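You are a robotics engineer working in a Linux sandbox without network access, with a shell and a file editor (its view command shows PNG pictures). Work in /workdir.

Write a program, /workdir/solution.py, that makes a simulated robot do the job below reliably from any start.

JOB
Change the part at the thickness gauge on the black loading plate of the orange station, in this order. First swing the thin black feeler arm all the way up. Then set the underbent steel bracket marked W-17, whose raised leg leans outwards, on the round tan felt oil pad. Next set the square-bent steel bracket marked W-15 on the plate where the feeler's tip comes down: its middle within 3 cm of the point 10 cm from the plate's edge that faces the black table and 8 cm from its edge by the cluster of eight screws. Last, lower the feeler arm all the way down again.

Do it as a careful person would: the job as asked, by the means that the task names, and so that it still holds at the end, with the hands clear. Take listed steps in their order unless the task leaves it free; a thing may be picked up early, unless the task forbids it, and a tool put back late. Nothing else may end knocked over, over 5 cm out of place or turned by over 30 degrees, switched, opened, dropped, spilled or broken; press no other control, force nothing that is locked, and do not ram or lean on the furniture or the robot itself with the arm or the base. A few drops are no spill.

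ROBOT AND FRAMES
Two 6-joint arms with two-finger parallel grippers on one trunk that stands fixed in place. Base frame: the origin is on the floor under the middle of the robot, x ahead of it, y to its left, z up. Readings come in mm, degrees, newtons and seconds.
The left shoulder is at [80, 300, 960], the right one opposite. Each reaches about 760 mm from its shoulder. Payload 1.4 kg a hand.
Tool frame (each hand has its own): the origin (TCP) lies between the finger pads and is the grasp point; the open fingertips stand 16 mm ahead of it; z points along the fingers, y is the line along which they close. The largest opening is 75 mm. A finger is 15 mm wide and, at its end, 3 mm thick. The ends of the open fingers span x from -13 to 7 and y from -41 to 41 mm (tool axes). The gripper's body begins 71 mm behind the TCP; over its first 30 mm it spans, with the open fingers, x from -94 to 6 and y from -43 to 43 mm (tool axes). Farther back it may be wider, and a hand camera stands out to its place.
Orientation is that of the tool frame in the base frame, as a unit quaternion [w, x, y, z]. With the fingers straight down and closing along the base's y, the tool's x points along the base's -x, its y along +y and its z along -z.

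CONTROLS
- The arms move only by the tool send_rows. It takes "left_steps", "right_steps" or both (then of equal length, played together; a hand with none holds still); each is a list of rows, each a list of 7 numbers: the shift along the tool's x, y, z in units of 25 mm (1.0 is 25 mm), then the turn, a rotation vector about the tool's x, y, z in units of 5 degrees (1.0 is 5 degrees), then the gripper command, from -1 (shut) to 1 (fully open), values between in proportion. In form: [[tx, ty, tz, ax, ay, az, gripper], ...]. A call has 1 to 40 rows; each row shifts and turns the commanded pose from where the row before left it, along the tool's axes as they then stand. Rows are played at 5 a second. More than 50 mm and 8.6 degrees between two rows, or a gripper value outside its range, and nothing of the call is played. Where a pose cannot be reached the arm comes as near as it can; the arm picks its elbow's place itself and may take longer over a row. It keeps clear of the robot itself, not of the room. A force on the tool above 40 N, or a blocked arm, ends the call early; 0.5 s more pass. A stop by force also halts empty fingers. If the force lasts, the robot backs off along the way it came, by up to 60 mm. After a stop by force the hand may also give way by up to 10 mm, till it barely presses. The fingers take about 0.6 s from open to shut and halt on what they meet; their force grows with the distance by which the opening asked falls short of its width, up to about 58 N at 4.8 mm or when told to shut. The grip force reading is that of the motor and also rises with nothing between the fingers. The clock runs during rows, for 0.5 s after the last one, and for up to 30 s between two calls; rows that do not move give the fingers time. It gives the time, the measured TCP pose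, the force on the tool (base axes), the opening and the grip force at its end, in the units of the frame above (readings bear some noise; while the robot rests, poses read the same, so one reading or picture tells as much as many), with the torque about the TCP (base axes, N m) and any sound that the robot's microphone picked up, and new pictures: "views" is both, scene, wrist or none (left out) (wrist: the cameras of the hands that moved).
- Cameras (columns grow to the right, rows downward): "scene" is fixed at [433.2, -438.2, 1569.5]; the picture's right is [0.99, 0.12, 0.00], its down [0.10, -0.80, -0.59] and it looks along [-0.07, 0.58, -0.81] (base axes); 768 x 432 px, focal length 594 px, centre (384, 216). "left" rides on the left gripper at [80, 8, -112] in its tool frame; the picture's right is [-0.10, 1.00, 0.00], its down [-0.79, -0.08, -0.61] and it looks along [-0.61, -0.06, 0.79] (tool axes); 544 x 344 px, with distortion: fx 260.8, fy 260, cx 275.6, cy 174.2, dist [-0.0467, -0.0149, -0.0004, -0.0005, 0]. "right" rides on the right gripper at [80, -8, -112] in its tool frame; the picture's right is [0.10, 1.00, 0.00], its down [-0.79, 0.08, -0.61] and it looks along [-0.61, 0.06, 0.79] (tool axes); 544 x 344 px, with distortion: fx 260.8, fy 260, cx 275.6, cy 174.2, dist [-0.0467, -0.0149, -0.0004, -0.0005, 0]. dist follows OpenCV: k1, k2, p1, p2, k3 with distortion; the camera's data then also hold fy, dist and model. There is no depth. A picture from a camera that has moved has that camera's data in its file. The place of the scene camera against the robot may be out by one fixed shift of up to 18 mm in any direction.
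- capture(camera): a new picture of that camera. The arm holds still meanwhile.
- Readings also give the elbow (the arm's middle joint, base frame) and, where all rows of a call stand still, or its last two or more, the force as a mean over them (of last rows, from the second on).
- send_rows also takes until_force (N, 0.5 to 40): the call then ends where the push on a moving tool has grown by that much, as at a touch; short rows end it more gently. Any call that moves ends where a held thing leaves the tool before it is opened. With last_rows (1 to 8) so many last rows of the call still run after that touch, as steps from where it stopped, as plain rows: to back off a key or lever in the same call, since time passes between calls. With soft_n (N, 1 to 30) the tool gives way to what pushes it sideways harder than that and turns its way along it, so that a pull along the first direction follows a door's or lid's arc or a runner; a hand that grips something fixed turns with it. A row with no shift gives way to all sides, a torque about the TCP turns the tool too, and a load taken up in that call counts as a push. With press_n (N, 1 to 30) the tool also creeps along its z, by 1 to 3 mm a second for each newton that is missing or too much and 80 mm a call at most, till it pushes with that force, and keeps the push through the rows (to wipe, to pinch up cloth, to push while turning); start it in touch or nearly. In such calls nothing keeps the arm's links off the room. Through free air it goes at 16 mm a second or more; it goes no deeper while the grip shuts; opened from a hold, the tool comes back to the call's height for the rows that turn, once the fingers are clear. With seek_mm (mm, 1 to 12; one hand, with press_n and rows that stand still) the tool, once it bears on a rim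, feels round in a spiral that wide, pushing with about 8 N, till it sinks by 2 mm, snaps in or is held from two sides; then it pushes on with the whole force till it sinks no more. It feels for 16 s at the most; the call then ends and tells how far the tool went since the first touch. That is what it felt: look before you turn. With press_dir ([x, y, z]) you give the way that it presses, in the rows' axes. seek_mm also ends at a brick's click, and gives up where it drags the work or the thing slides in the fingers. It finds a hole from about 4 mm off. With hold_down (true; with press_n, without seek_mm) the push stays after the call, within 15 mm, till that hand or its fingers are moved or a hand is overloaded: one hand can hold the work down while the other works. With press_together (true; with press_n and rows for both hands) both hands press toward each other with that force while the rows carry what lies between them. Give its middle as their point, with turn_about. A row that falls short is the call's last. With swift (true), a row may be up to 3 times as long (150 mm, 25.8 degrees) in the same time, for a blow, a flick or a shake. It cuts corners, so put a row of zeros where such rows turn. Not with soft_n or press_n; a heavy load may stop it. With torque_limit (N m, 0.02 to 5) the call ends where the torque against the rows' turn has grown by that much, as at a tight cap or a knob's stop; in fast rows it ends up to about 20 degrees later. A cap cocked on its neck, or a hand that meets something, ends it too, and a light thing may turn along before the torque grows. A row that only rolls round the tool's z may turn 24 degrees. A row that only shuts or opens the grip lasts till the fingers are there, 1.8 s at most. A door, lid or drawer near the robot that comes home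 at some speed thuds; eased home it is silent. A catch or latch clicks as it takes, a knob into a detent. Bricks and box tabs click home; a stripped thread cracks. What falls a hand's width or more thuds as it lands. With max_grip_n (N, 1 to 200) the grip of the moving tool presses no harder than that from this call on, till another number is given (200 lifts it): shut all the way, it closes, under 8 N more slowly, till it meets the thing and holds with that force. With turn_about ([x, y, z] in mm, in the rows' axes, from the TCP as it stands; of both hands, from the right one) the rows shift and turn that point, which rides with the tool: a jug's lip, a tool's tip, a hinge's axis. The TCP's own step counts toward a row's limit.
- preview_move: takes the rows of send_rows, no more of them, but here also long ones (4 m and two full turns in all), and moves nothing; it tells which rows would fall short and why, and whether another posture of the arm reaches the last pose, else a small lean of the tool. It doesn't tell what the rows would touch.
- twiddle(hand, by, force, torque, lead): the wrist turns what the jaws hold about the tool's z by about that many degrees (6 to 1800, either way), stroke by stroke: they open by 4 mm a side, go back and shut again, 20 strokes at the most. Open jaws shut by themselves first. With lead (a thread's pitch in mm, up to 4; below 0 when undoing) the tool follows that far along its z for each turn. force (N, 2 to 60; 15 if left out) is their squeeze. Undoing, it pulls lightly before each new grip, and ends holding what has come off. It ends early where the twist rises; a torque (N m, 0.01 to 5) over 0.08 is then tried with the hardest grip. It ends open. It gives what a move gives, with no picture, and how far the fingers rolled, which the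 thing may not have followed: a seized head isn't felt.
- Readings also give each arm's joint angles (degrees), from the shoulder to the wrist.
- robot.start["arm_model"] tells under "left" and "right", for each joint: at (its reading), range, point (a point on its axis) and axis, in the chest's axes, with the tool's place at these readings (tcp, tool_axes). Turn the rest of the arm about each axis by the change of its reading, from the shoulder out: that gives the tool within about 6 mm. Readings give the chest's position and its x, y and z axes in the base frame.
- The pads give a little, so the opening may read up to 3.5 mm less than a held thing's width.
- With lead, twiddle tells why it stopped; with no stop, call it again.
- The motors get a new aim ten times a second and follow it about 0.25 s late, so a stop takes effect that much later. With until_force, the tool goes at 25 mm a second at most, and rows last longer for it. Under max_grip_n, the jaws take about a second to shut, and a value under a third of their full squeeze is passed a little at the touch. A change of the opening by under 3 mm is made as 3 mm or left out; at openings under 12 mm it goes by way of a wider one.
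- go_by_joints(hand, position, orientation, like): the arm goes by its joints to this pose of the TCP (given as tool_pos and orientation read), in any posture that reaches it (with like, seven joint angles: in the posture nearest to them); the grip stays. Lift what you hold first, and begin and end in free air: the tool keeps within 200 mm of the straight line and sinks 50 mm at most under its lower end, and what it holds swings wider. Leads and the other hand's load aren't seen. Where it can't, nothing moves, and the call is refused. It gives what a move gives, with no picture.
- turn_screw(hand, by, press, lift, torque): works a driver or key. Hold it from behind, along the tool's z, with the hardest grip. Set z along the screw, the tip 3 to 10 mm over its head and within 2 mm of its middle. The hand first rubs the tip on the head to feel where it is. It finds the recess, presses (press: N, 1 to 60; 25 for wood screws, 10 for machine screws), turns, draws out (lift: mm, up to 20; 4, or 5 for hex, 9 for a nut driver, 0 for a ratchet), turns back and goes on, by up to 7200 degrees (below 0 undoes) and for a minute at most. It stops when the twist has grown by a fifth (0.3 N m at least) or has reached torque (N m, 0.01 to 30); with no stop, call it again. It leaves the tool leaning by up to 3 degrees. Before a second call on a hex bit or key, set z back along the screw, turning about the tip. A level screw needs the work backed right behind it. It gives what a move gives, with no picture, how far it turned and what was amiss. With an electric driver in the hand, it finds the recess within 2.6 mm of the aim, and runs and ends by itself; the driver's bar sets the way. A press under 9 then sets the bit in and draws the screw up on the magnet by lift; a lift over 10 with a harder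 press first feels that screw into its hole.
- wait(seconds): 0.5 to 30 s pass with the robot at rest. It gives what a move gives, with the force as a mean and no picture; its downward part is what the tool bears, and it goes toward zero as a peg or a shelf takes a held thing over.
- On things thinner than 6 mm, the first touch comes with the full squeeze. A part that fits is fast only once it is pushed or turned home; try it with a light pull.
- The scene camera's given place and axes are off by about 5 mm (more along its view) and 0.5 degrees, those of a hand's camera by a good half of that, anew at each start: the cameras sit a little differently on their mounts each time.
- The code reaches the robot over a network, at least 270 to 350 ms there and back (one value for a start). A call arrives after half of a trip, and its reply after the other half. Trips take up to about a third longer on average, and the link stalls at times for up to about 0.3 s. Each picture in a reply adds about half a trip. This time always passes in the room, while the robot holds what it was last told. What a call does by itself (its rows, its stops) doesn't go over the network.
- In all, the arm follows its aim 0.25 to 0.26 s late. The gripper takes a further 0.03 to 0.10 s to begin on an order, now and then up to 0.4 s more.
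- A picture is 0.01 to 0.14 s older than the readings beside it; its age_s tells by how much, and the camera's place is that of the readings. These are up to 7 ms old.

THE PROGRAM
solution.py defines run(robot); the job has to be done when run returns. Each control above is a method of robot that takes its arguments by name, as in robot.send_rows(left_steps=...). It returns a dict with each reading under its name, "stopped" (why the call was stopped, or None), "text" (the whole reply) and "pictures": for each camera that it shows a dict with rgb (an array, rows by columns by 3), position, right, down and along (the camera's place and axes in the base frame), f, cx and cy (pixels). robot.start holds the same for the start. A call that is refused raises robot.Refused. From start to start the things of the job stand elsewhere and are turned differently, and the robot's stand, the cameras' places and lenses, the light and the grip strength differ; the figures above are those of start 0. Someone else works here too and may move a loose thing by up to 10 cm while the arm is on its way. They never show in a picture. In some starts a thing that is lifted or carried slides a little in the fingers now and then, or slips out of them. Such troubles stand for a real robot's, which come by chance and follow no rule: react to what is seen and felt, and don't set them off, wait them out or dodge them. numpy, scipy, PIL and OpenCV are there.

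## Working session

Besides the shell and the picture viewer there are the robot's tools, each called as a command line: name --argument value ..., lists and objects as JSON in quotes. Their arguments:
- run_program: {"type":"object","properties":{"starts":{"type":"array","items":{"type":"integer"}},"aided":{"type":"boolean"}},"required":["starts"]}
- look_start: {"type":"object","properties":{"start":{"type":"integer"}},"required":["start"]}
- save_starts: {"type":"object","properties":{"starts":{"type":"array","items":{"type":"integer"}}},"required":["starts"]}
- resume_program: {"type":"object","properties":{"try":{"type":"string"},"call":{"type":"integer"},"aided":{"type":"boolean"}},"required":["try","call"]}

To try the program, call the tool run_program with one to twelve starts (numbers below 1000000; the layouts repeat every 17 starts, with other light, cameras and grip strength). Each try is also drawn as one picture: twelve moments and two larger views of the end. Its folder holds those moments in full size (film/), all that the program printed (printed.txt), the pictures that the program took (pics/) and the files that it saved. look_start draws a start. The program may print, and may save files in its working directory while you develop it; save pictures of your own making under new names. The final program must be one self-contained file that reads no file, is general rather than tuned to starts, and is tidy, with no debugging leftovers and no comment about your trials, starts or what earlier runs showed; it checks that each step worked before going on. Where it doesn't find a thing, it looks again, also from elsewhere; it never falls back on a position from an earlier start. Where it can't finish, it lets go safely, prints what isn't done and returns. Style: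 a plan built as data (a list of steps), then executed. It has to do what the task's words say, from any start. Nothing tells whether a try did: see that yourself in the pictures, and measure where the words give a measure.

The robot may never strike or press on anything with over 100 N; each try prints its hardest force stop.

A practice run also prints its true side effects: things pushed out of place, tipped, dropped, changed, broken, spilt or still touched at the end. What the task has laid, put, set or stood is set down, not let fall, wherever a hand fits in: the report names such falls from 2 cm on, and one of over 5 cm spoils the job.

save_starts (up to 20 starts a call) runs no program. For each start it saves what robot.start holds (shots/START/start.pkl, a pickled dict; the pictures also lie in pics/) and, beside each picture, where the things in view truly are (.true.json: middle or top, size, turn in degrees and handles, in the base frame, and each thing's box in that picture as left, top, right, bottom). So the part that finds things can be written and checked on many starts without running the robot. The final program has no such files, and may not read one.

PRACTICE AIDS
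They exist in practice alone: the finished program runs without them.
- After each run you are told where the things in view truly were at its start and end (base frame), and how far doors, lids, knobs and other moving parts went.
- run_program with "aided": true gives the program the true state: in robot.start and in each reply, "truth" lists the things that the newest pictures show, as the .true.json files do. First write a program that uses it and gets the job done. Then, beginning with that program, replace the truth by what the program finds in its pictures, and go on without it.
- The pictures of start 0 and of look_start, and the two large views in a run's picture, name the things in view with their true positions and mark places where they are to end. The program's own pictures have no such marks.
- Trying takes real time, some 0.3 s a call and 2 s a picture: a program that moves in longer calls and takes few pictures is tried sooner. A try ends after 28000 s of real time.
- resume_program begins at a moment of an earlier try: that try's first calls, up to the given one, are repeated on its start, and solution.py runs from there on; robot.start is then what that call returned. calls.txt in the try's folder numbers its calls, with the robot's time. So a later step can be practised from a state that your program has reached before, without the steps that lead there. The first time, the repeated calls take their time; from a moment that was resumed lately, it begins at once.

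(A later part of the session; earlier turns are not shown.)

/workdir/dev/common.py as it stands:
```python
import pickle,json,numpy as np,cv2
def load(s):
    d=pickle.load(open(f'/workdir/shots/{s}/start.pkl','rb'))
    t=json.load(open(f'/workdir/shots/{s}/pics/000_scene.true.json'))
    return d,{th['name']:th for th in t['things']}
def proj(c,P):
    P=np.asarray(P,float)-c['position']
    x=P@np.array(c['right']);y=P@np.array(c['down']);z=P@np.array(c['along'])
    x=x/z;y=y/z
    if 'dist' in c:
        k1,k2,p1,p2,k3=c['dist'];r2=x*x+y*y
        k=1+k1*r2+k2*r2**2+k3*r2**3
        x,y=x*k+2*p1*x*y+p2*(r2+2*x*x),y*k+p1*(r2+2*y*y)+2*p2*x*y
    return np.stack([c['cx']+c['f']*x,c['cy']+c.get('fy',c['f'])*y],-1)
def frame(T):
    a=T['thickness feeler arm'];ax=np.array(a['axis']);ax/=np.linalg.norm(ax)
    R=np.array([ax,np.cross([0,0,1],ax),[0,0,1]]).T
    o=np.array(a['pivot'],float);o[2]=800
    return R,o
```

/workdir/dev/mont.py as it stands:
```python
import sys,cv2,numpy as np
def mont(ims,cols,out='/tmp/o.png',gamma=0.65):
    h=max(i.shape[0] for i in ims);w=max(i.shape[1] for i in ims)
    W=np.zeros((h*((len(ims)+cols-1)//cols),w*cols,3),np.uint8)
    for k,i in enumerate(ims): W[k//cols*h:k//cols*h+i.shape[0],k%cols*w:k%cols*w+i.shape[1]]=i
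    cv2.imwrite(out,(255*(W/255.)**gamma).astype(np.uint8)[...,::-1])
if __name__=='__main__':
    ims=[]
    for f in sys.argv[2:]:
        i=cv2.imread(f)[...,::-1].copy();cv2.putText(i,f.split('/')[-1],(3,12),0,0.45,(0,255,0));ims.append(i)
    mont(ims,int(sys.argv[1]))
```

```bash
cd /workdir/dev; cat > p1_base.py <<'E'
"""Change the part at the thickness gauge.

The station is found by the screw heads on its loading plate.  They also tell, for every picture,
where its camera and the hand under it truly are.  Brackets, pad and feeler arm are found by
fitting their outlines to the pictures; grips and paths are chosen by reach and clearance.

Lengths are mm, angles degrees, poses 4 x 4 matrices.  Unless said otherwise they are in the
plate frame: x along the feeler's hinge towards the tower, y from the hinge to the feeler's tip,
z up from the top of the plate.
"""
import itertools
from collections import namedtuple
from functools import lru_cache

import cv2
import numpy as np
from numpy.linalg import inv, norm
from scipy.optimize import least_squares
from scipy.spatial.transform import Rotation


class Trouble(Exception):
    """A step did not go as it should."""


# ---------------------------------------------------------------- geometry

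X, Y, Z = np.eye(3)


def pose(axes=np.eye(3), place=(0, 0, 0)):
    axes, place = np.asarray(axes, float), np.asarray(place, float)
    T = np.zeros(np.broadcast_shapes(axes.shape[:-2], place.shape[:-1]) + (4, 4))
    T[..., :3, :3], T[..., :3, 3], T[..., 3, 3] = axes, place, 1
    return T


def shift(place):
    return pose(place=place)


def turn(vector, about=(0, 0, 0)):
    """Turns by rotation vectors about a point."""
    vector = np.asarray(vector, float)
    axes = Rotation.from_rotvec(np.radians(vector.reshape(-1, 3))).as_matrix()
    return pose(axes.reshape(vector.shape + (3,)), about) @ shift(np.negative(about))


def turn_of(T):
    return np.degrees(Rotation.from_matrix(T[..., :3, :3]).as_rotvec())


def place_of(T):
    return T[..., :3, 3]


def yaw_of(T):
    return np.degrees(np.arctan2(T[..., 1, 0], T[..., 0, 0]))


def tilt_of(T):
    return np.degrees(np.arccos(np.clip(T[..., 2, 2], -1, 1)))


def frame(y, z, place):
    """Poses from their y and z axes."""
    y, z = np.broadcast_arrays(y, z)
    x = unit(np.cross(y, z))
    return pose(np.stack([x, np.cross(unit(z), x), unit(z)], -1), place)


def apply(T, points):
    return np.asarray(points) @ np.swapaxes(T[..., :3, :3], -1, -2) + T[..., None, :3, 3]


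def unit(v):
    return v / np.maximum(norm(v, axis=-1, keepdims=True), 1e-9)


def dot(a, b):
    return np.sum(a * b, -1)


def ramp(value, low, high):
    return np.clip((value - low) / (high - low), 0, 1)


def grid(*axes):
    return np.array(list(itertools.product(*axes)), float)


def through(poses, mm=10.0, degrees=4.0):
    """Small straight steps through these poses."""
    path = [poses[0]]
    for a, b in zip(poses, poses[1:]):
        way, swing = place_of(b) - place_of(a), turn_of(inv(a) @ b)
        parts = np.linspace(0, 1, int(max(norm(way) / mm, norm(swing) / degrees)) + 2)[1:, None]
        path += list(shift(parts * way) @ a @ turn(parts * swing))
    return np.array(path)


Solid = namedtuple("Solid", "pose half rounding")


def box(x, y, z, rounding=0.0):
    spans = np.array([x, y, z], float)
    return Solid(shift(spans.mean(1)), (spans[:, 1] - spans[:, 0]) / 2, rounding)


def strip(line, width, thickness):
    """The boxes of a strip that is bent along a line in the y-z plane."""
    return [Solid(frame(b - a, np.cross(X, b - a), (a + b) / 2),
                  np.array([width, norm(b - a), thickness]) / 2, 0.0)
            for a, b in zip(line, line[1:])]


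def put(T, solids):
    return [solid._replace(pose=T @ solid.pose) for solid in solids]


def distance(solids, points):
    """Distance of each point from the nearest solid, negative inside."""
    flat = np.ascontiguousarray(points.reshape(-1, 3).T, np.float32)
    best = np.full(flat.shape[1], 1e3, np.float32)

    def outside(a, b):
        return np.sqrt(np.maximum(a, 0) ** 2 + np.maximum(b, 0) ** 2) + np.minimum(np.maximum(a, b), 0)

    for T, half, rounding in solids:
        back = inv(T).astype(np.float32)
        core = np.float32(half - (rounding, rounding, 0))
        x, y, z = abs(back[:3, :3] @ flat + back[:3, 3:]) - core[:, None]
        best = np.minimum(best, outside(outside(x, y) - rounding, z))
    return best.reshape(points.shape[:-1])


def clearance(solids, poses, balls):
    """Room between the solids and a body of balls (x, y, z, radius), for each of its poses."""
    return (distance(solids, apply(poses, balls[:, :3])) - balls[:, 3]).min(-1)


# ---------------------------------------------------------------- what the things are like

PLATE_HEIGHT = 800.0
PLATE = [box((-62, 182), (100, 340), (-800, 0))]
PLATE_MIDDLE = np.array([60.0, 220.0, 0.0])
STATION = [box((180, 295), (-62, 195), (-800, 72)),     # orange tower beside the plate
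           box((215, 270), (35, 180), (0, 165)),        # its clamps
           box((262, 290), (0, 228), (0, 250))]         # its black frame
SCREWS = np.array(
    [(-51.8, 320.1), (-8.7, 321.1), (33.5, 322.0), (96.8, 322.3), (160.2, 322.3), (-38.8, 252.7),
     (3.4, 253.7), (41.8, 255.7), (96.7, 255.8), (160.3, 255.6), (36.7, 192.3), (94.0, 192.5),
     (160.4, 192.6), (36.7, 152.3), (88.7, 152.2), (157.4, 149.3), (34.8, 115.0), (84.8, 115.0),
     *grid((-40.7, -20.7), (123.9, 145.0, 166.2, 187.3))]) @ np.eye(2, 3)
GAUGE_SPOT = np.array([14.0, 200.0, 0.0])

HINGE = np.array([0.0, 0.0, -35.0])
DOWN, UP = 0.0, 40.0
FEELER_LINE = np.array([(0, 0, -30), (0, 42, 0), (0, 102, 17), (0, 170, 31), (0, 224, 31)], float)
FEELER_BAR = strip(FEELER_LINE, 10, 14)
FEELER_KNOB = [box((-9, 9), (203, 221), (38, 50), 9.0)]
FEELER_TIP = [box((-4, 4), (209, 217), (0, 24), 4.0)]

# A bracket's frame lies under its middle, with y towards the raised leg: toe, bend, top edge.
PROFILES = {"W-15": np.array([(0, -25.0, 1.5), (0, 23.5, 1.5), (0, 23.5, 40.0)]),
            "W-17": np.array([(0, -36.5, 1.5), (0, 13.0, 1.5), (0, 35.3, 33.2)])}
BRACKET_WIDTH, SHEET = 60.0, 3.0
PAD_HEIGHT = 19.0
SOLIDS = {"feeler": FEELER_BAR + FEELER_KNOB + FEELER_TIP,
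          "pad": [box((-41, 41), (-41, 41), (0, PAD_HEIGHT), 41.0)],
          **{name: strip(line, BRACKET_WIDTH, SHEET) for name, line in PROFILES.items()}}

# Sections of a finger in the tool frame: z, x of its back edge, thickness.
FINGER = [(14.5, -11, 3), (7, -13, 4.5), (0, -16, 6), (-9, -21, 7), (-19, -27, 10), (-30, -34, 13),
          (-40, -45, 16), (-50, -68, 18), (-61, -94, 19)]


def feeler_pose(angle):
    return turn(np.multiply.outer(angle, X), HINGE)


@lru_cache(None)
def hand_balls(side, opening):
    """Fingers, body, wrist and camera of a hand, as balls in its tool frame."""
    lean = 0.1 if side == "left" else -0.1
    balls = [(x, sign * (opening + thick) / 2, z, thick / 2)
             for z, back, thick in FINGER for sign in (-1, 1)
             for x in np.linspace(back + thick / 2, 6 - thick / 2,
                                  int((6 - back - thick) / (6 + thick / 2)) + 2)]
    balls += [(x, y, -81, 14) for x in (-82, -57, -31, -6) for y in (-32, -11, 11, 32)]
    balls += [(-44, 0, z, 34) for z in (-110, -140, -170)]
    balls += [(x, lean * x, -119, 7) for x in range(-5, 70, 12)] + [(86, 80 * lean, -119, 19)]
    return np.array(balls, float)


@lru_cache(None)
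def bracket_balls(name):
    line = PROFILES[name]
    return np.array([(x, *point[1:], SHEET / 2) for a, b in zip(line, line[1:])
                     for point in np.linspace(a, b, 5) for x in np.linspace(-29, 29, 9)])


# How a thing looks: points along its edges, spots that do (weight above 0) or do not have its
# tone, and the flat faces with which it hides parts of itself.
Look = namedtuple("Look", "edges tangents spots weights tone screens")


def look_of(lines, spots=(), tone="steel", screens=(), spacing=6.0):
    edges = [(a + (b - a) * (i + 0.5) / n, unit(b - a))
             for line in map(np.asarray, lines) for a, b in zip(line, line[1:])
             for n in [int(norm(b - a) / spacing) + 1] for i in range(n)]
    spots = np.array(spots, float).reshape(-1, 4)
    return Look(*np.swapaxes(edges, 0, 1), spots[:, :3], spots[:, 3], tone, screens)


def circle(middle, radius, corners):
    a = np.linspace(0, 2 * np.pi, corners + 1)
    return middle + radius * np.c_[np.cos(a), np.sin(a), 0 * a]


def bracket_look(name):
    toe, bend, top = line = PROFILES[name]
    half = X * BRACKET_WIDTH / 2
    holes = [toe + (x, 12, 1.5) for x in (-18, 18)]
    lines = [line - half, line + half, *[(p - half, p + half) for p in line]]
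    lines += [circle(hole, 3.5, 6) for hole in holes]
    across = (-25, -12, 0, 12, 25)
    spots = [(x, toe[1] + y, SHEET, 1.0) for x in across for y in (4, 22, 32, 42)]
    spots += [(*(x * X + bend + part * (top - bend)), 0.4) for x in across for part in (0.35, 0.8)]
    spots += [(*hole, -1.0) for hole in holes]
    return look_of(lines, spots, screens=SOLIDS[name])


def pad_look():
    rings = [(10, 5, 1), (22, 10, 1), (34, 24, 1), (40, 24, -1)]
    spots = [(*p, weight) for radius, count, weight in rings
             for p in circle(PAD_HEIGHT * Z, radius, count)[1:]]
    return look_of([circle((PAD_HEIGHT - 3) * Z, 41, 32)], spots, "felt", spacing=9)


LOOKS = {"pad": pad_look(), **{name: bracket_look(name) for name in PROFILES},
         "feeler": look_of([FEELER_LINE + (x, 0, z) for x in (-5, 5) for z in (-7, 7)],
                           [(*p, 1.5) for p in circle((0, 212, 46), 4, 6)[1:]], spacing=8)}

E
cat > p2_see.py <<'E'

# ---------------------------------------------------------------- seeing

class View:
    """A picture.  Its camera's pose is `read` in the base frame and `pose` in the plate frame."""

    def __init__(self, picture):
        self.rgb = np.asarray(picture["rgb"], np.float32)
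        self.read = self.pose = frame(picture["down"], picture["along"], picture["position"])
        self.focal = np.array([picture["f"], picture.get("fy", picture["f"])], float)
        self.centre = np.array([picture["cx"], picture["cy"]], float) - 0.5
        self.lens = np.array(picture.get("dist", np.zeros(5)), float)
        self.smooth = cv2.GaussianBlur(self.rgb, (0, 0), 0.7)
        self.light = np.log(self.smooth.mean(2) + 12)
        self.depth = np.full(self.light.shape, 1e4, np.float32)
        self.tones = {"steel": np.zeros_like(self.light)}
        self.edge_maps = {}

    def pixels(self, local):
        """Where points given in the camera's frame show in the picture."""
        depth = np.maximum(local[..., 2], 1e-2)
        x, y = np.clip(local[..., 0] / depth, -9, 9), np.clip(local[..., 1] / depth, -9, 9)
        k1, k2, p1, p2, k3 = self.lens.tolist()
        (fx, fy), (cx, cy) = self.focal.tolist(), self.centre.tolist()
        r2 = np.minimum(x * x + y * y, 2.2)
        gain = 1 + r2 * (k1 + r2 * (k2 + r2 * k3)) + 2 * (p1 * y + p2 * x)
        return np.stack([(x * gain + p2 * r2) * fx + cx, (y * gain + p1 * r2) * fy + cy], -1)

    def project(self, points, camera=None):
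        return self.pixels(apply(inv(self.pose if camera is None else camera), points))

    @staticmethod
    def sample(image, pixels):
        return cv2.remap(image, np.asarray(pixels, np.float32), None, cv2.INTER_LINEAR)

    def rings(self, low, high, z=0.0, step=1.0, least=0.55):
        """Places at height z that look like a screw head: a bright ring round a dark socket."""
        x, y = np.meshgrid(np.arange(low[0], high[0], step), np.arange(low[1], high[1], step))
        pixels = self.project(np.stack([x, y, np.full_like(x, z)], -1))
        reach = int(11 / step)
        radius = np.hypot(*np.mgrid[-reach:reach + 1, -reach:reach + 1]) * step
        ring = cv2.GaussianBlur(np.float32((radius > 3) & (radius < 8)), (0, 0), 1.1 / step)
        flat = self.sample(self.rgb.min(2), pixels)
        score = np.pad(cv2.matchTemplate(flat, ring, cv2.TM_CCOEFF_NORMED), reach)
        head = np.uint8(radius < 8.5)
        whole = cv2.erode(self.sample(np.ones_like(self.light), pixels), head) > 0.9
        i, j = np.nonzero((score == cv2.dilate(score, head)) & (score > least) & whole)

        def summit(a, b, c):
            return step * np.clip((a - c) / np.minimum(2 * (a - 2 * b + c), -1e-6), -1, 1)

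        found = np.c_[x[i, j] + summit(score[i, j - 1], score[i, j], score[i, j + 1]),
                      y[i, j] + summit(score[i - 1, j], score[i, j], score[i + 1, j]),
                      np.full(len(i), z)]
        return found[np.argsort(-score[i, j])[:45]]

    def register(self, guess, about, mm, degrees):
        """Sets the camera's pose from the screws, near a guess.  Gives how many of them fit."""
        spread = np.repeat([mm, degrees], 3)

        def camera(x):
            return shift(x[:3]) @ turn(x[3:], about) @ guess

        def solve(screws, seen, x):
            def misfit(x):
                return np.r_[(self.project(screws, camera(x)) - seen).ravel() / 0.4, x / spread]
            return least_squares(misfit, x, method="lm").x

        def tighten(x, seen, tolerances):
            for tolerance in tolerances:
                gaps = norm(self.project(SCREWS, camera(x))[:, None] - seen, axis=2)
                fit = gaps.min(1) < tolerance
                x = solve(SCREWS[fit], seen[gaps.argmin(1)[fit]], x)
            gaps = norm(self.project(SCREWS, camera(x))[:, None] - seen, axis=2).min(1)
            merit = np.maximum(1 - (gaps / 2) ** 2, 0).sum() - 0.1 * dot(x / spread, x / spread)
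            return merit, int(np.sum(gaps < 1.3)), x

        self.pose = guess
        found = self.rings((-120, 40), (240, 400))
        seen = self.project(found)
        fits = [tighten(solve(SCREWS[i], seen[j], np.zeros(6)), seen, (5, 2.5))
                for i, j in match_screws(found, degrees=15, mm=70, scale=0.2)]
        if not fits:
            return 0
        x = max(fits, key=lambda fit: fit[0])[2]
        self.pose = camera(x)
        found = self.rings((-75, 90), (185, 345), step=0.7, least=0.65)
        _, count, x = tighten(x, self.project(found) if len(found) > 3 else seen, (3, 1.3))
        self.pose = camera(x)
        return count

    def prepare(self, solids, balls):
        """Notes what the solids and balls hide, and what has the tone of steel or of felt."""
        shapes = []
        local = apply(inv(self.pose), balls[:, :3])
        for middle, radius in zip(local, balls[:, 3] + 2):
            if middle[2] > radius + 25:
                shapes.append(apply(frame(Y, middle, middle), circle(0, radius, 10)))
        for T, half, _ in solids:
            corners = apply(T, grid(*zip(-half, half)))
            corners[:, 2] = np.maximum(corners[:, 2], -20)
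            shapes.append(apply(inv(self.pose), corners))
        self.depth[:] = 1e4
        for shape in sorted(shapes, key=lambda shape: -shape[:, 2].mean()):
            if shape[:, 2].min() > 10:
                outline = cv2.convexHull(np.int32(self.pixels(shape).round()))
                cv2.fillConvexPoly(self.depth, outline, float(shape[:, 2].mean()))
        bare = self.project(grid(range(-55, 176, 6), range(106, 335, 6), [0]))[None]
        levels = self.sample(self.light, bare)[self.sample(self.depth, bare) > 9e3]
        black = np.percentile(levels if len(levels) > 20 else self.light, 40)
        hue, strength, _ = cv2.split(cv2.cvtColor(self.smooth / 255, cv2.COLOR_RGB2HSV))
        bright = ramp(self.light - black, 0.25, 0.6)
        felt = bright * ramp(hue, 22, 30) * ramp(hue, 75, 62) * ramp(strength, 0.2, 0.3)
        self.tones = {"steel": np.float32(bright - felt), "felt": np.float32(felt)}

    def edges(self, blur):
        """Blurred edges of the picture, as cosine and sine of twice their direction."""
        blur = round(float(np.clip(blur, 0.9, 8)) * 3) / 3
        if blur not in self.edge_maps:
            gx, gy = [cv2.Sobel(self.light, cv2.CV_32F, i, 1 - i) / 8 for i in (1, 0)]
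            thin = cv2.Canny(np.int16(gx * 1e3), np.int16(gy * 1e3), 22, 40, L2gradient=True) > 0
            size = np.hypot(gx, gy) + 1e-6
            weight = thin * ramp(size, 0, 0.09) * 2.5 * blur / size ** 2
            doubled = np.dstack([(gy * gy - gx * gx) * weight, -2 * gx * gy * weight])
            self.edge_maps[blur] = cv2.GaussianBlur(np.float32(doubled), (0, 0), blur)
        return self.edge_maps[blur]

    def rate(self, look, poses, blur):
        """For each pose of a thing: the evidence for it, and the most that there could be."""
        local = np.float32(inv(self.pose) @ poses)
        count = len(look.edges)
        points = np.float32(np.r_[look.edges, look.spots])
        ahead = apply(local, points)
        pixels = self.pixels(ahead)
        shown = (self.sample(self.depth, pixels) > ahead[..., 2]) & (ahead[..., 2] > 20)
        eye = place_of(inv(local))
        for T, half, _ in look.screens:
            a, b = [np.float32(apply(inv(T), p)) for p in (points, eye[:, None])]
            part = a[:, 2] / (a[:, 2] - b[..., 2] + 1e-6)
            inside = [abs(a[:, k] + part * (b[..., k] - a[:, k])) < half[k] for k in (0, 1)]
            shown &= ~((abs(a[:, 2]) > 2) & (part > 0) & (part < 1) & inside[0] & inside[1])
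        way = self.pixels(apply(local, np.float32(look.edges + look.tangents))) - pixels[:, :count]
        dx, dy = way[..., 0], way[..., 1]
        scale = self.focal[0] / max(float(np.median(norm(place_of(local), axis=-1))), 80)
        seen = self.sample(self.edges(blur * scale), pixels[:, :count])
        fit = (seen[..., 0] * (dx * dx - dy * dy) + seen[..., 1] * 2 * dx * dy)
        fit = np.clip(fit / (dx * dx + dy * dy + 1e-6), -0.1, 1.2) - 0.25
        tone = (self.sample(self.tones[look.tone], pixels)[:, count:] - 0.5) * look.weights
        best = np.r_[np.full(count, 0.75), abs(look.weights) / 2]
        return np.array([dot(np.c_[fit, tone], shown), shown @ best])


def match_screws(found, degrees, mm, scale):
    """The best few ways of pairing found rings with the plate's screws, as index arrays."""
    a, b = [np.complex64(p[:, 0] + 1j * p[:, 1]) for p in (SCREWS, found)]
    i, j = np.nonzero(abs(abs(a[:, None] - a) - 60) < 42)
    k, m = np.nonzero(np.triu(abs(abs(b[:, None] - b) - 62) < 46))
    ratio = (b[m] - b[k]) / (a[j] - a[i])[:, None]
    p, q = np.nonzero((abs(abs(ratio) - 1) < scale) & (abs(np.angle(ratio, deg=True)) <= degrees)
                      & (abs(b[k] - a[i][:, None]) < mm))
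    if not len(p):
        return []
    gaps = abs(((a - a[i[p], None]) * ratio[p, q, None] + b[k[q], None])[..., None] - b)
    near, partner = gaps.min(2), gaps.argmin(2)
    ways = []
    for h in np.argsort(-np.maximum(1 - (near / 7) ** 2, 0).sum(1))[:400]:
        pairs = {(screw, partner[h, screw]) for screw in np.flatnonzero(near[h] < 7)}
        if len(ways) < 6 and all(len(pairs & way) < max(2, len(pairs) / 2) for way in ways):
            ways.append(pairs)
    return [np.array(sorted(way)).T for way in ways]


def find_plate(view):
    """The number of screws that one picture shows, and the plate frame in the base frame."""
    view.pose = view.read
    found = view.rings((100, -750), (950, 750), PLATE_HEIGHT, least=0.65)
    results = [(0, None)]
    for i, j in match_screws(found, degrees=180, mm=np.inf, scale=0.08)[:3]:
        a, b = SCREWS[i] - SCREWS[i].mean(0), found[j] - found[j].mean(0)
        yaw = np.degrees(np.arctan2(np.cross(a, b)[:, 2].sum(), np.sum(a * b)))
        plate = shift(found[j].mean(0)) @ turn(yaw * Z) @ shift(-SCREWS[i].mean(0))
        guess = inv(plate) @ view.read
        results.append((view.register(guess, place_of(guess), 15, 1.5), plate))
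    return max(results, key=lambda result: result[0])


Sighting = namedtuple("Sighting", "pose evidence quality")


def rate(views, look, poses, blur):
    return np.concatenate([sum(view.rate(look, poses[i:i + 2000], blur) for view in views)
                           for i in range(0, len(poses), 2000)], 1)


def refine(views, look, pose_of, spread, blurs=(2.5, 1.8, 1.2, 1.2, 1.0, 1.0, 1.0)):
    """The best fit among the poses pose_of(x), for x within about `spread` of zero."""
    spread = np.array(spread, float)
    dice = np.random.default_rng(0)
    middle, scatter = np.zeros(len(spread)), np.eye(len(spread))
    for blur in blurs:
        tries = np.r_[[middle], dice.multivariate_normal(middle, scatter, 90 * len(spread))]
        merit = rate(views, look, pose_of(tries * spread), blur)[0] - 0.2 * dot(tries, tries)
        best = tries[np.argsort(-merit)[:6 * len(spread)]]
        middle, scatter = best.mean(0), 1.5 * np.atleast_2d(np.cov(best.T)) + 0.1 * scatter
    found = pose_of(middle[None] * spread)
    evidence, possible = rate(views, look, found, 1.2)[:, 0]
    return Sighting(found[0], evidence, evidence / (possible + 8))


def sliding(T):
    """Poses near T on the same level, by x, y and yaw."""
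    return lambda x: shift(x * (1, 1, 0)) @ turn(x * Z, place_of(T)) @ T


def tumbling(T):
    return lambda x: shift(x[:, :3]) @ turn(x[:, 3:], place_of(T)) @ T


def search(views, name, rest=np.eye(4), keep=4):
    """The likeliest poses, all over the plate, of a thing that lies as `rest` says."""
    look = LOOKS[name]
    patch = apply(rest, look.spots[look.weights == 1]).mean(0)
    places = grid(range(-72, 193, 4), range(88, 353, 4), [0])
    probes = (places + patch)[:, None] + circle(0, 9, 6)[1:]
    tone = shown = 0
    for view in views:
        pixels = view.project(probes)
        free = view.sample(view.depth, pixels) > 9e3
        tone, shown = tone + dot(view.sample(view.tones[look.tone], pixels), free), shown + free.sum(1)
    places = places[np.argsort(-tone / (shown + 3))[:600]]
    yaws = np.arange(0, 360, 360 if name == "pad" else 9)
    poses = shift(places)[:, None] @ turn(np.outer(yaws, Z)) @ shift(-patch * (1, 1, 0)) @ rest
    poses = poses.reshape(-1, 4, 4)
    merit = rate(views, look, poses, 2.5)[0]
    marks = apply(poses, [20 * Y, -20 * Y])
    sightings = []
    for _ in range(keep):
        best = merit.argmax()
        sightings.append(refine(views, look, sliding(poses[best]), (2.5, 2.5, 4)))
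        merit[norm(marks - marks[best], axis=-1).max(1) < 22] = -np.inf
    return sorted(sightings, key=lambda sighting: -sighting.evidence)

E
cat > t5.py <<'E'
import common,time,pickle,sys
from mont import mont
exec(open('p1_base.py').read()+open('p2_see.py').read())
np.set_printoptions(suppress=True,precision=1,linewidth=170)
def qT(r,h): 
    q=r[h+'_orientation'];return pose(Rotation.from_quat([q[1],q[2],q[3],q[0]]).as_matrix(),r[h+'_tool_pos'])
NM={'W-17':'underbent steel bracket','W-15':'steel angle bracket','pad':'felt oil pad'}
def Tof(B,t): return inv(B)@shift([*t['centre'][:2],800])@turn(t['yaw']*Z)
for s in range(17):
    d,T=common.load(s);R,o=common.frame(T);B=pose(R,o)
    t=time.time();sv=View(d['pictures']['scene']);n,P=find_plate(sv)
    print(s,n,place_of(P)-o,'%.1f'%(yaw_of(P)-yaw_of(B)),'%.1fs'%(time.time()-t),end=' ')
    g=inv(P)@sv.read;sv.register(g,place_of(g),15,1);views=[sv];balls=[]
    for h in('left','right'):
        v=View(d['pictures'][h]);tool=inv(P)@qT(d,h);n=v.register(inv(P)@v.read,place_of(tool),15,4);print(h,n,end=' ')
        if n>=6 and len(sys.argv)>1: views.append(v)
        H=hand_balls(h,75);balls.append(np.c_[apply(tool,H[:,:3]),H[:,3]])
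    print()
    for v in views: v.prepare(STATION+SOLIDS['feeler'],np.concatenate(balls))
    for k in NM:
        t=time.time();S=search(views,k);tr=Tof(B,T[NM[k]])
        print('   ',k,'%.1fs'%(time.time()-t),*[f'{place_of(x.pose)[:2]-place_of(tr)[:2]} {(yaw_of(x.pose)-yaw_of(tr)+180)%360-180:.0f} e{x.evidence:.0f} q{x.quality:.2f} |' for x in S[:3]])
E
python3 t5.py
```

```text
0 20 [10.6 13.2  0. ] 0.6 0.6s left 5 right 10 
    W-17 0.3s [0.6 0.1] -1 e40 q0.51 | [16.7 17.1] -179 e21 q0.27 | [  50.2 -146.6] -94 e19 q0.24 |
    W-15 0.3s [ 1.5 -2.9] -0 e36 q0.46 | [-48.9 160.2] 95 e29 q0.42 | [-55.7 163. ] 5 e19 q0.24 |
    pad 0.1s [-0.8 -1.5] -78 e46 q0.73 | [ 5.8 -6.1] -78 e16 q0.25 | [-14.4   5.2] -78 e12 q0.19 |
1 14 [  2.9 -17.1   0. ] 0.3 0.5s left 9 right 7 
    W-17 0.3s [ 0.1 -1.9] 0 e47 q0.60 | [10.1 18.6] -180 e30 q0.38 | [18.6 -1.6] 95 e18 q0.23 |
    W-15 0.2s [-89.2 108.4] -115 e26 q0.32 | [-88.5 109.5] 63 e18 q0.26 | [-2.8 -1.5] -180 e10 q0.16 |
    pad 0.1s [ 2.2 -0.9] -102 e49 q0.78 | [ 1.4 12.9] -98 e14 q0.22 | [12.  -8.8] -100 e14 q0.21 |
2 18 [-8.6  0.2  0. ] -0.3 0.6s left 7 right 9 
    W-17 0.3s [-0.5 -2.8] 0 e53 q0.67 | [ 69.7 -30.5] -175 e37 q0.47 | [ 92.8 -28. ] 5 e30 q0.50 |
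    W-15 0.2s [ 0.9 -3.4] -0 e51 q0.66 | [-91.4  22.2] 173 e32 q0.43 | [-93.1  22.3] -5 e31 q0.40 |
    pad 0.0s [ 0.7 -1.7] -82 e50 q0.79 | [ 10.6 -13.5] -80 e9 q0.14 | [-10.1 -11.4] -81 e8 q0.13 |
3 22 [5.1 1.8 0. ] 0.6 0.4s left 9 right 12 
    W-17 0.3s [ 0.4 -2.2] 0 e38 q0.48 | [ 117.2 -149.8] -135 e34 q0.49 | [  93.8 -148.8] 45 e22 q0.27 |
    W-15 0.3s [-0.3 -2.3] 0 e45 q0.58 | [-1.8 -2. ] -180 e22 q0.29 | [ 3.3 -7.3] 92 e19 q0.25 |
    pad 0.1s [-0.3 -1.9] -170 e50 q0.78 | [-3.1 -2.2] -173 e37 q0.59 | [-7.   6.4] -172 e14 q0.22 |
4 21 [6.5 3.7 0. ] 0.2 0.6s left 7 right 9 
    W-17 0.3s [ 0.5 -2.2] -1 e32 q0.42 | [  57.  -129.3] 122 e23 q0.30 | [ 7.4 17.2] -12 e15 q0.19 |
    W-15 0.2s [-0.5 -2.7] -0 e24 q0.36 | [-64.8 129.1] -121 e19 q0.25 | [-68.4 106.5] -118 e18 q0.24 |
    pad 0.1s [-1.2 -2.5] 97 e44 q0.70 | [ 4.6 -7.1] 95 e17 q0.27 | [-17.6  -6.2] 93 e8 q0.13 |
5 13 [10.4 11.6  0. ] -0.1 0.5s left 8 right 8 
    W-17 0.3s [ 0.3 -1.6] -1 e48 q0.61 | [  47.9 -128. ] -30 e28 q0.36 | [23.2  3.1] 179 e22 q0.28 |
    W-15 0.3s [ 1.3 -2.5] -0 e34 q0.44 | [-45.7 129.7] 30 e28 q0.35 | [-44.9 131. ] -151 e23 q0.32 |
    pad 0.1s [-1.3 -1.6] 37 e48 q0.79 | [-9.  -7.3] 41 e12 q0.19 | [ 11.7 -11. ] 39 e9 q0.16 |
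6 17 [-11.3  -5.8   0. ] -0.3 0.6s left 4 right 10 
    W-17 0.2s [ 0.2 -0.6] -1 e47 q0.59 | [  70.2 -104.7] 121 e23 q0.30 | [ 3.1 22.5] -180 e16 q0.20 |
    W-15 0.2s [-0.  -2.1] 1 e26 q0.35 | [-58.3 116.9] -121 e23 q0.29 | [-171.2  206.2] 37 e22 q0.28 |
    pad 0.0s [-1.3 -0.8] -107 e35 q0.73 | [-3.6  1.1] -100 e23 q0.47 | [-12.7  -8.1] -111 e11 q0.21 |
7 21 [-5.  -6.9  0. ] -0.1 0.4s left 6 right 10 
    W-17 0.3s [-0.5 -1.2] 1 e45 q0.62 | [ 69.5 -92. ] 117 e31 q0.39 | [-8.  -1.3] -87 e20 q0.29 |
    W-15 0.2s [-0.6 -3.1] 0 e38 q0.48 | [-6.6  3.8] 89 e22 q0.29 | [-1.7 -4.3] 179 e21 q0.30 |
    pad 0.0s [-0.6 -1.9] 102 e52 q0.82 | [-3.3  3.4] 104 e23 q0.37 | [5.8 7.7] 102 e13 q0.20 |
8 13 [ 3.5 -1.8  0. ] -0.6 0.5s left 5 right 9 
    W-17 0.2s [-0.3 -2.6] -1 e53 q0.67 | [  69.5 -118.4] 80 e45 q0.57 | [  91.9 -117.9] -99 e43 q0.55 |
    W-15 0.2s [ 0.1 -2.5] -0 e55 q0.69 | [-78.8 102. ] 99 e33 q0.41 | [-0.6 -3. ] -179 e31 q0.43 |
    pad 0.0s [-0.3 -2.5] 148 e51 q0.81 | [-10.9  -2.1] 148 e16 q0.25 | [11.5 -6.3] 153 e16 q0.24 |
9 13 [-0.1  2.   0. ] -0.0 0.4s left 6 right 10 
    W-17 0.3s [-0.3 -1.6] -1 e49 q0.68 | [  35.5 -121.4] -36 e22 q0.30 | [  14.9 -129.4] 79 e19 q0.26 |
    W-15 0.2s [ 0.2 -3.2] -0 e35 q0.48 | [-29.6 113.2] 36 e26 q0.37 | [-29.3 111.9] -145 e19 q0.28 |
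    pad 0.0s [ 0.2 -2.3] 141 e51 q0.80 | [6.9 3.2] 134 e20 q0.32 | [-0.7 10.3] 134 e12 q0.18 |
10 20 [-8.   6.2  0. ] 0.2 0.6s left 9 right 0 
    W-17 0.3s [103.9 -46.6] 175 e27 q0.45 | [-4.4 -8.4] 83 e20 q0.40 | [111.7 -34.2] -99 e19 q0.34 |
    W-15 0.3s [-1.9 -4.1] -3 e30 q0.58 | [-6. -1.] -92 e15 q0.22 | [ 6.5 15.9] 32 e13 q0.21 |
    pad 0.1s [-1.6 -2.5] 101 e39 q0.62 | [4.9 7. ] 102 e16 q0.25 | [  7.5 -10.7] 100 e14 q0.22 |
11 12 [-8.5  6.2  0. ] -0.0 0.4s left 5 right 7 
    W-17 0.3s [-0.2 -2.6] 1 e39 q0.50 | [  61.1 -142.7] 131 e33 q0.42 | [  81.4 -131.6] -48 e26 q0.33 |
    W-15 0.2s [ 1.2 -2.8] -0 e52 q0.66 | [ 2.3 -2.6] 179 e21 q0.29 | [-72.9 121. ] -132 e18 q0.23 |
    pad 0.1s [-0.6 -1.5] 99 e36 q0.83 | [-13.8  -6.5] 103 e9 q0.17 | [14.2 -9.4] 99 e6 q0.16 |
12 18 [2.2 7.1 0. ] 0.1 0.5s left 6 right 10 
    W-17 0.3s [-0.9 -3. ] -0 e42 q0.57 | [  51.3 -131. ] 71 e32 q0.40 | [  49.  -153.6] -109 e31 q0.39 |
    W-15 0.2s [ 0.4 -3.4] -0 e39 q0.49 | [-61.4 133.1] -72 e25 q0.34 | [-63.1 135.1] 107 e18 q0.26 |
    pad 0.0s [ 0.2 -2.8] 88 e47 q0.74 | [ -5.4 -13. ] 86 e16 q0.25 | [  7.7 -16.4] 81 e11 q0.18 |
13 15 [-6.3  0.6  0. ] 0.6 0.5s left 5 right 8 
    W-17 0.3s [ 1.1 -1.7] 1 e33 q0.42 | [-22.9   9. ] 180 e25 q0.32 | [22.9 -8.6] 179 e25 q0.32 |
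    W-15 0.2s [ -2.1 168.6] -166 e29 q0.37 | [ -9.2 162.6] -76 e28 q0.36 | [ -4.5 177.6] 103 e28 q0.35 |
    pad 0.0s [ 0.5 -1.1] 133 e37 q0.70 | [-7.9  1.6] 128 e19 q0.34 | [16.5 -5.1] 132 e8 q0.16 |
14 20 [-18.6   6.9   0. ] -0.5 0.5s left 8 right 11 
    W-17 0.2s [0.6 1.8] 5 e41 q0.56 | [ 135.4 -163.1] 68 e34 q0.55 | [ 113.3 -169.3] -111 e25 q0.32 |
    W-15 0.2s [ 0.4 -3.5] -0 e38 q0.54 | [-181.6    9.6] 165 e27 q0.34 | [-181.7   29. ] 164 e24 q0.31 |
    pad 0.0s [0.9 0.4] 1 e40 q0.63 | [10.1 -9.9] -3 e14 q0.26 | [ -2.4 -19.3] 0 e12 q0.20 |
15 21 [-8.6 -3.9  0. ] -0.3 0.4s left 7 right 10 
    W-17 0.3s [-0.7 -0.9] -1 e47 q0.59 | [-6.3  1.6] -86 e26 q0.33 | [-10.   20.5] 179 e21 q0.27 |
    W-15 0.3s [ 2.4 -2. ] -2 e39 q0.50 | [-107.5  151.9] 111 e26 q0.36 | [-109.3  145.6] -157 e20 q0.26 |
    pad 0.0s [ 0.4 -2. ] 129 e47 q0.74 | [4.3 3.8] 112 e25 q0.40 | [  4.8 -12.4] 129 e12 q0.18 |
16 20 [ 4.5 -2.   0. ] -0.3 0.5s left 12 right 0 
    W-17 0.2s [-0.7 -2.2] 1 e36 q0.64 | [  56.2 -106.5] -143 e21 q0.28 | [-16.7   7.1] -92 e21 q0.33 |
    W-15 0.2s [-0.1 -3.1] -2 e34 q0.45 | [-67.4 117.9] -128 e21 q0.40 | [-61.4 122.6] 143 e19 q0.33 |
    pad 0.0s [-1.3  0.5] 166 e17 q0.53 | [-18.5  -1.1] 176 e6 q0.19 | [ 46.6 -23.1] 171 e1 q0.15 |
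```

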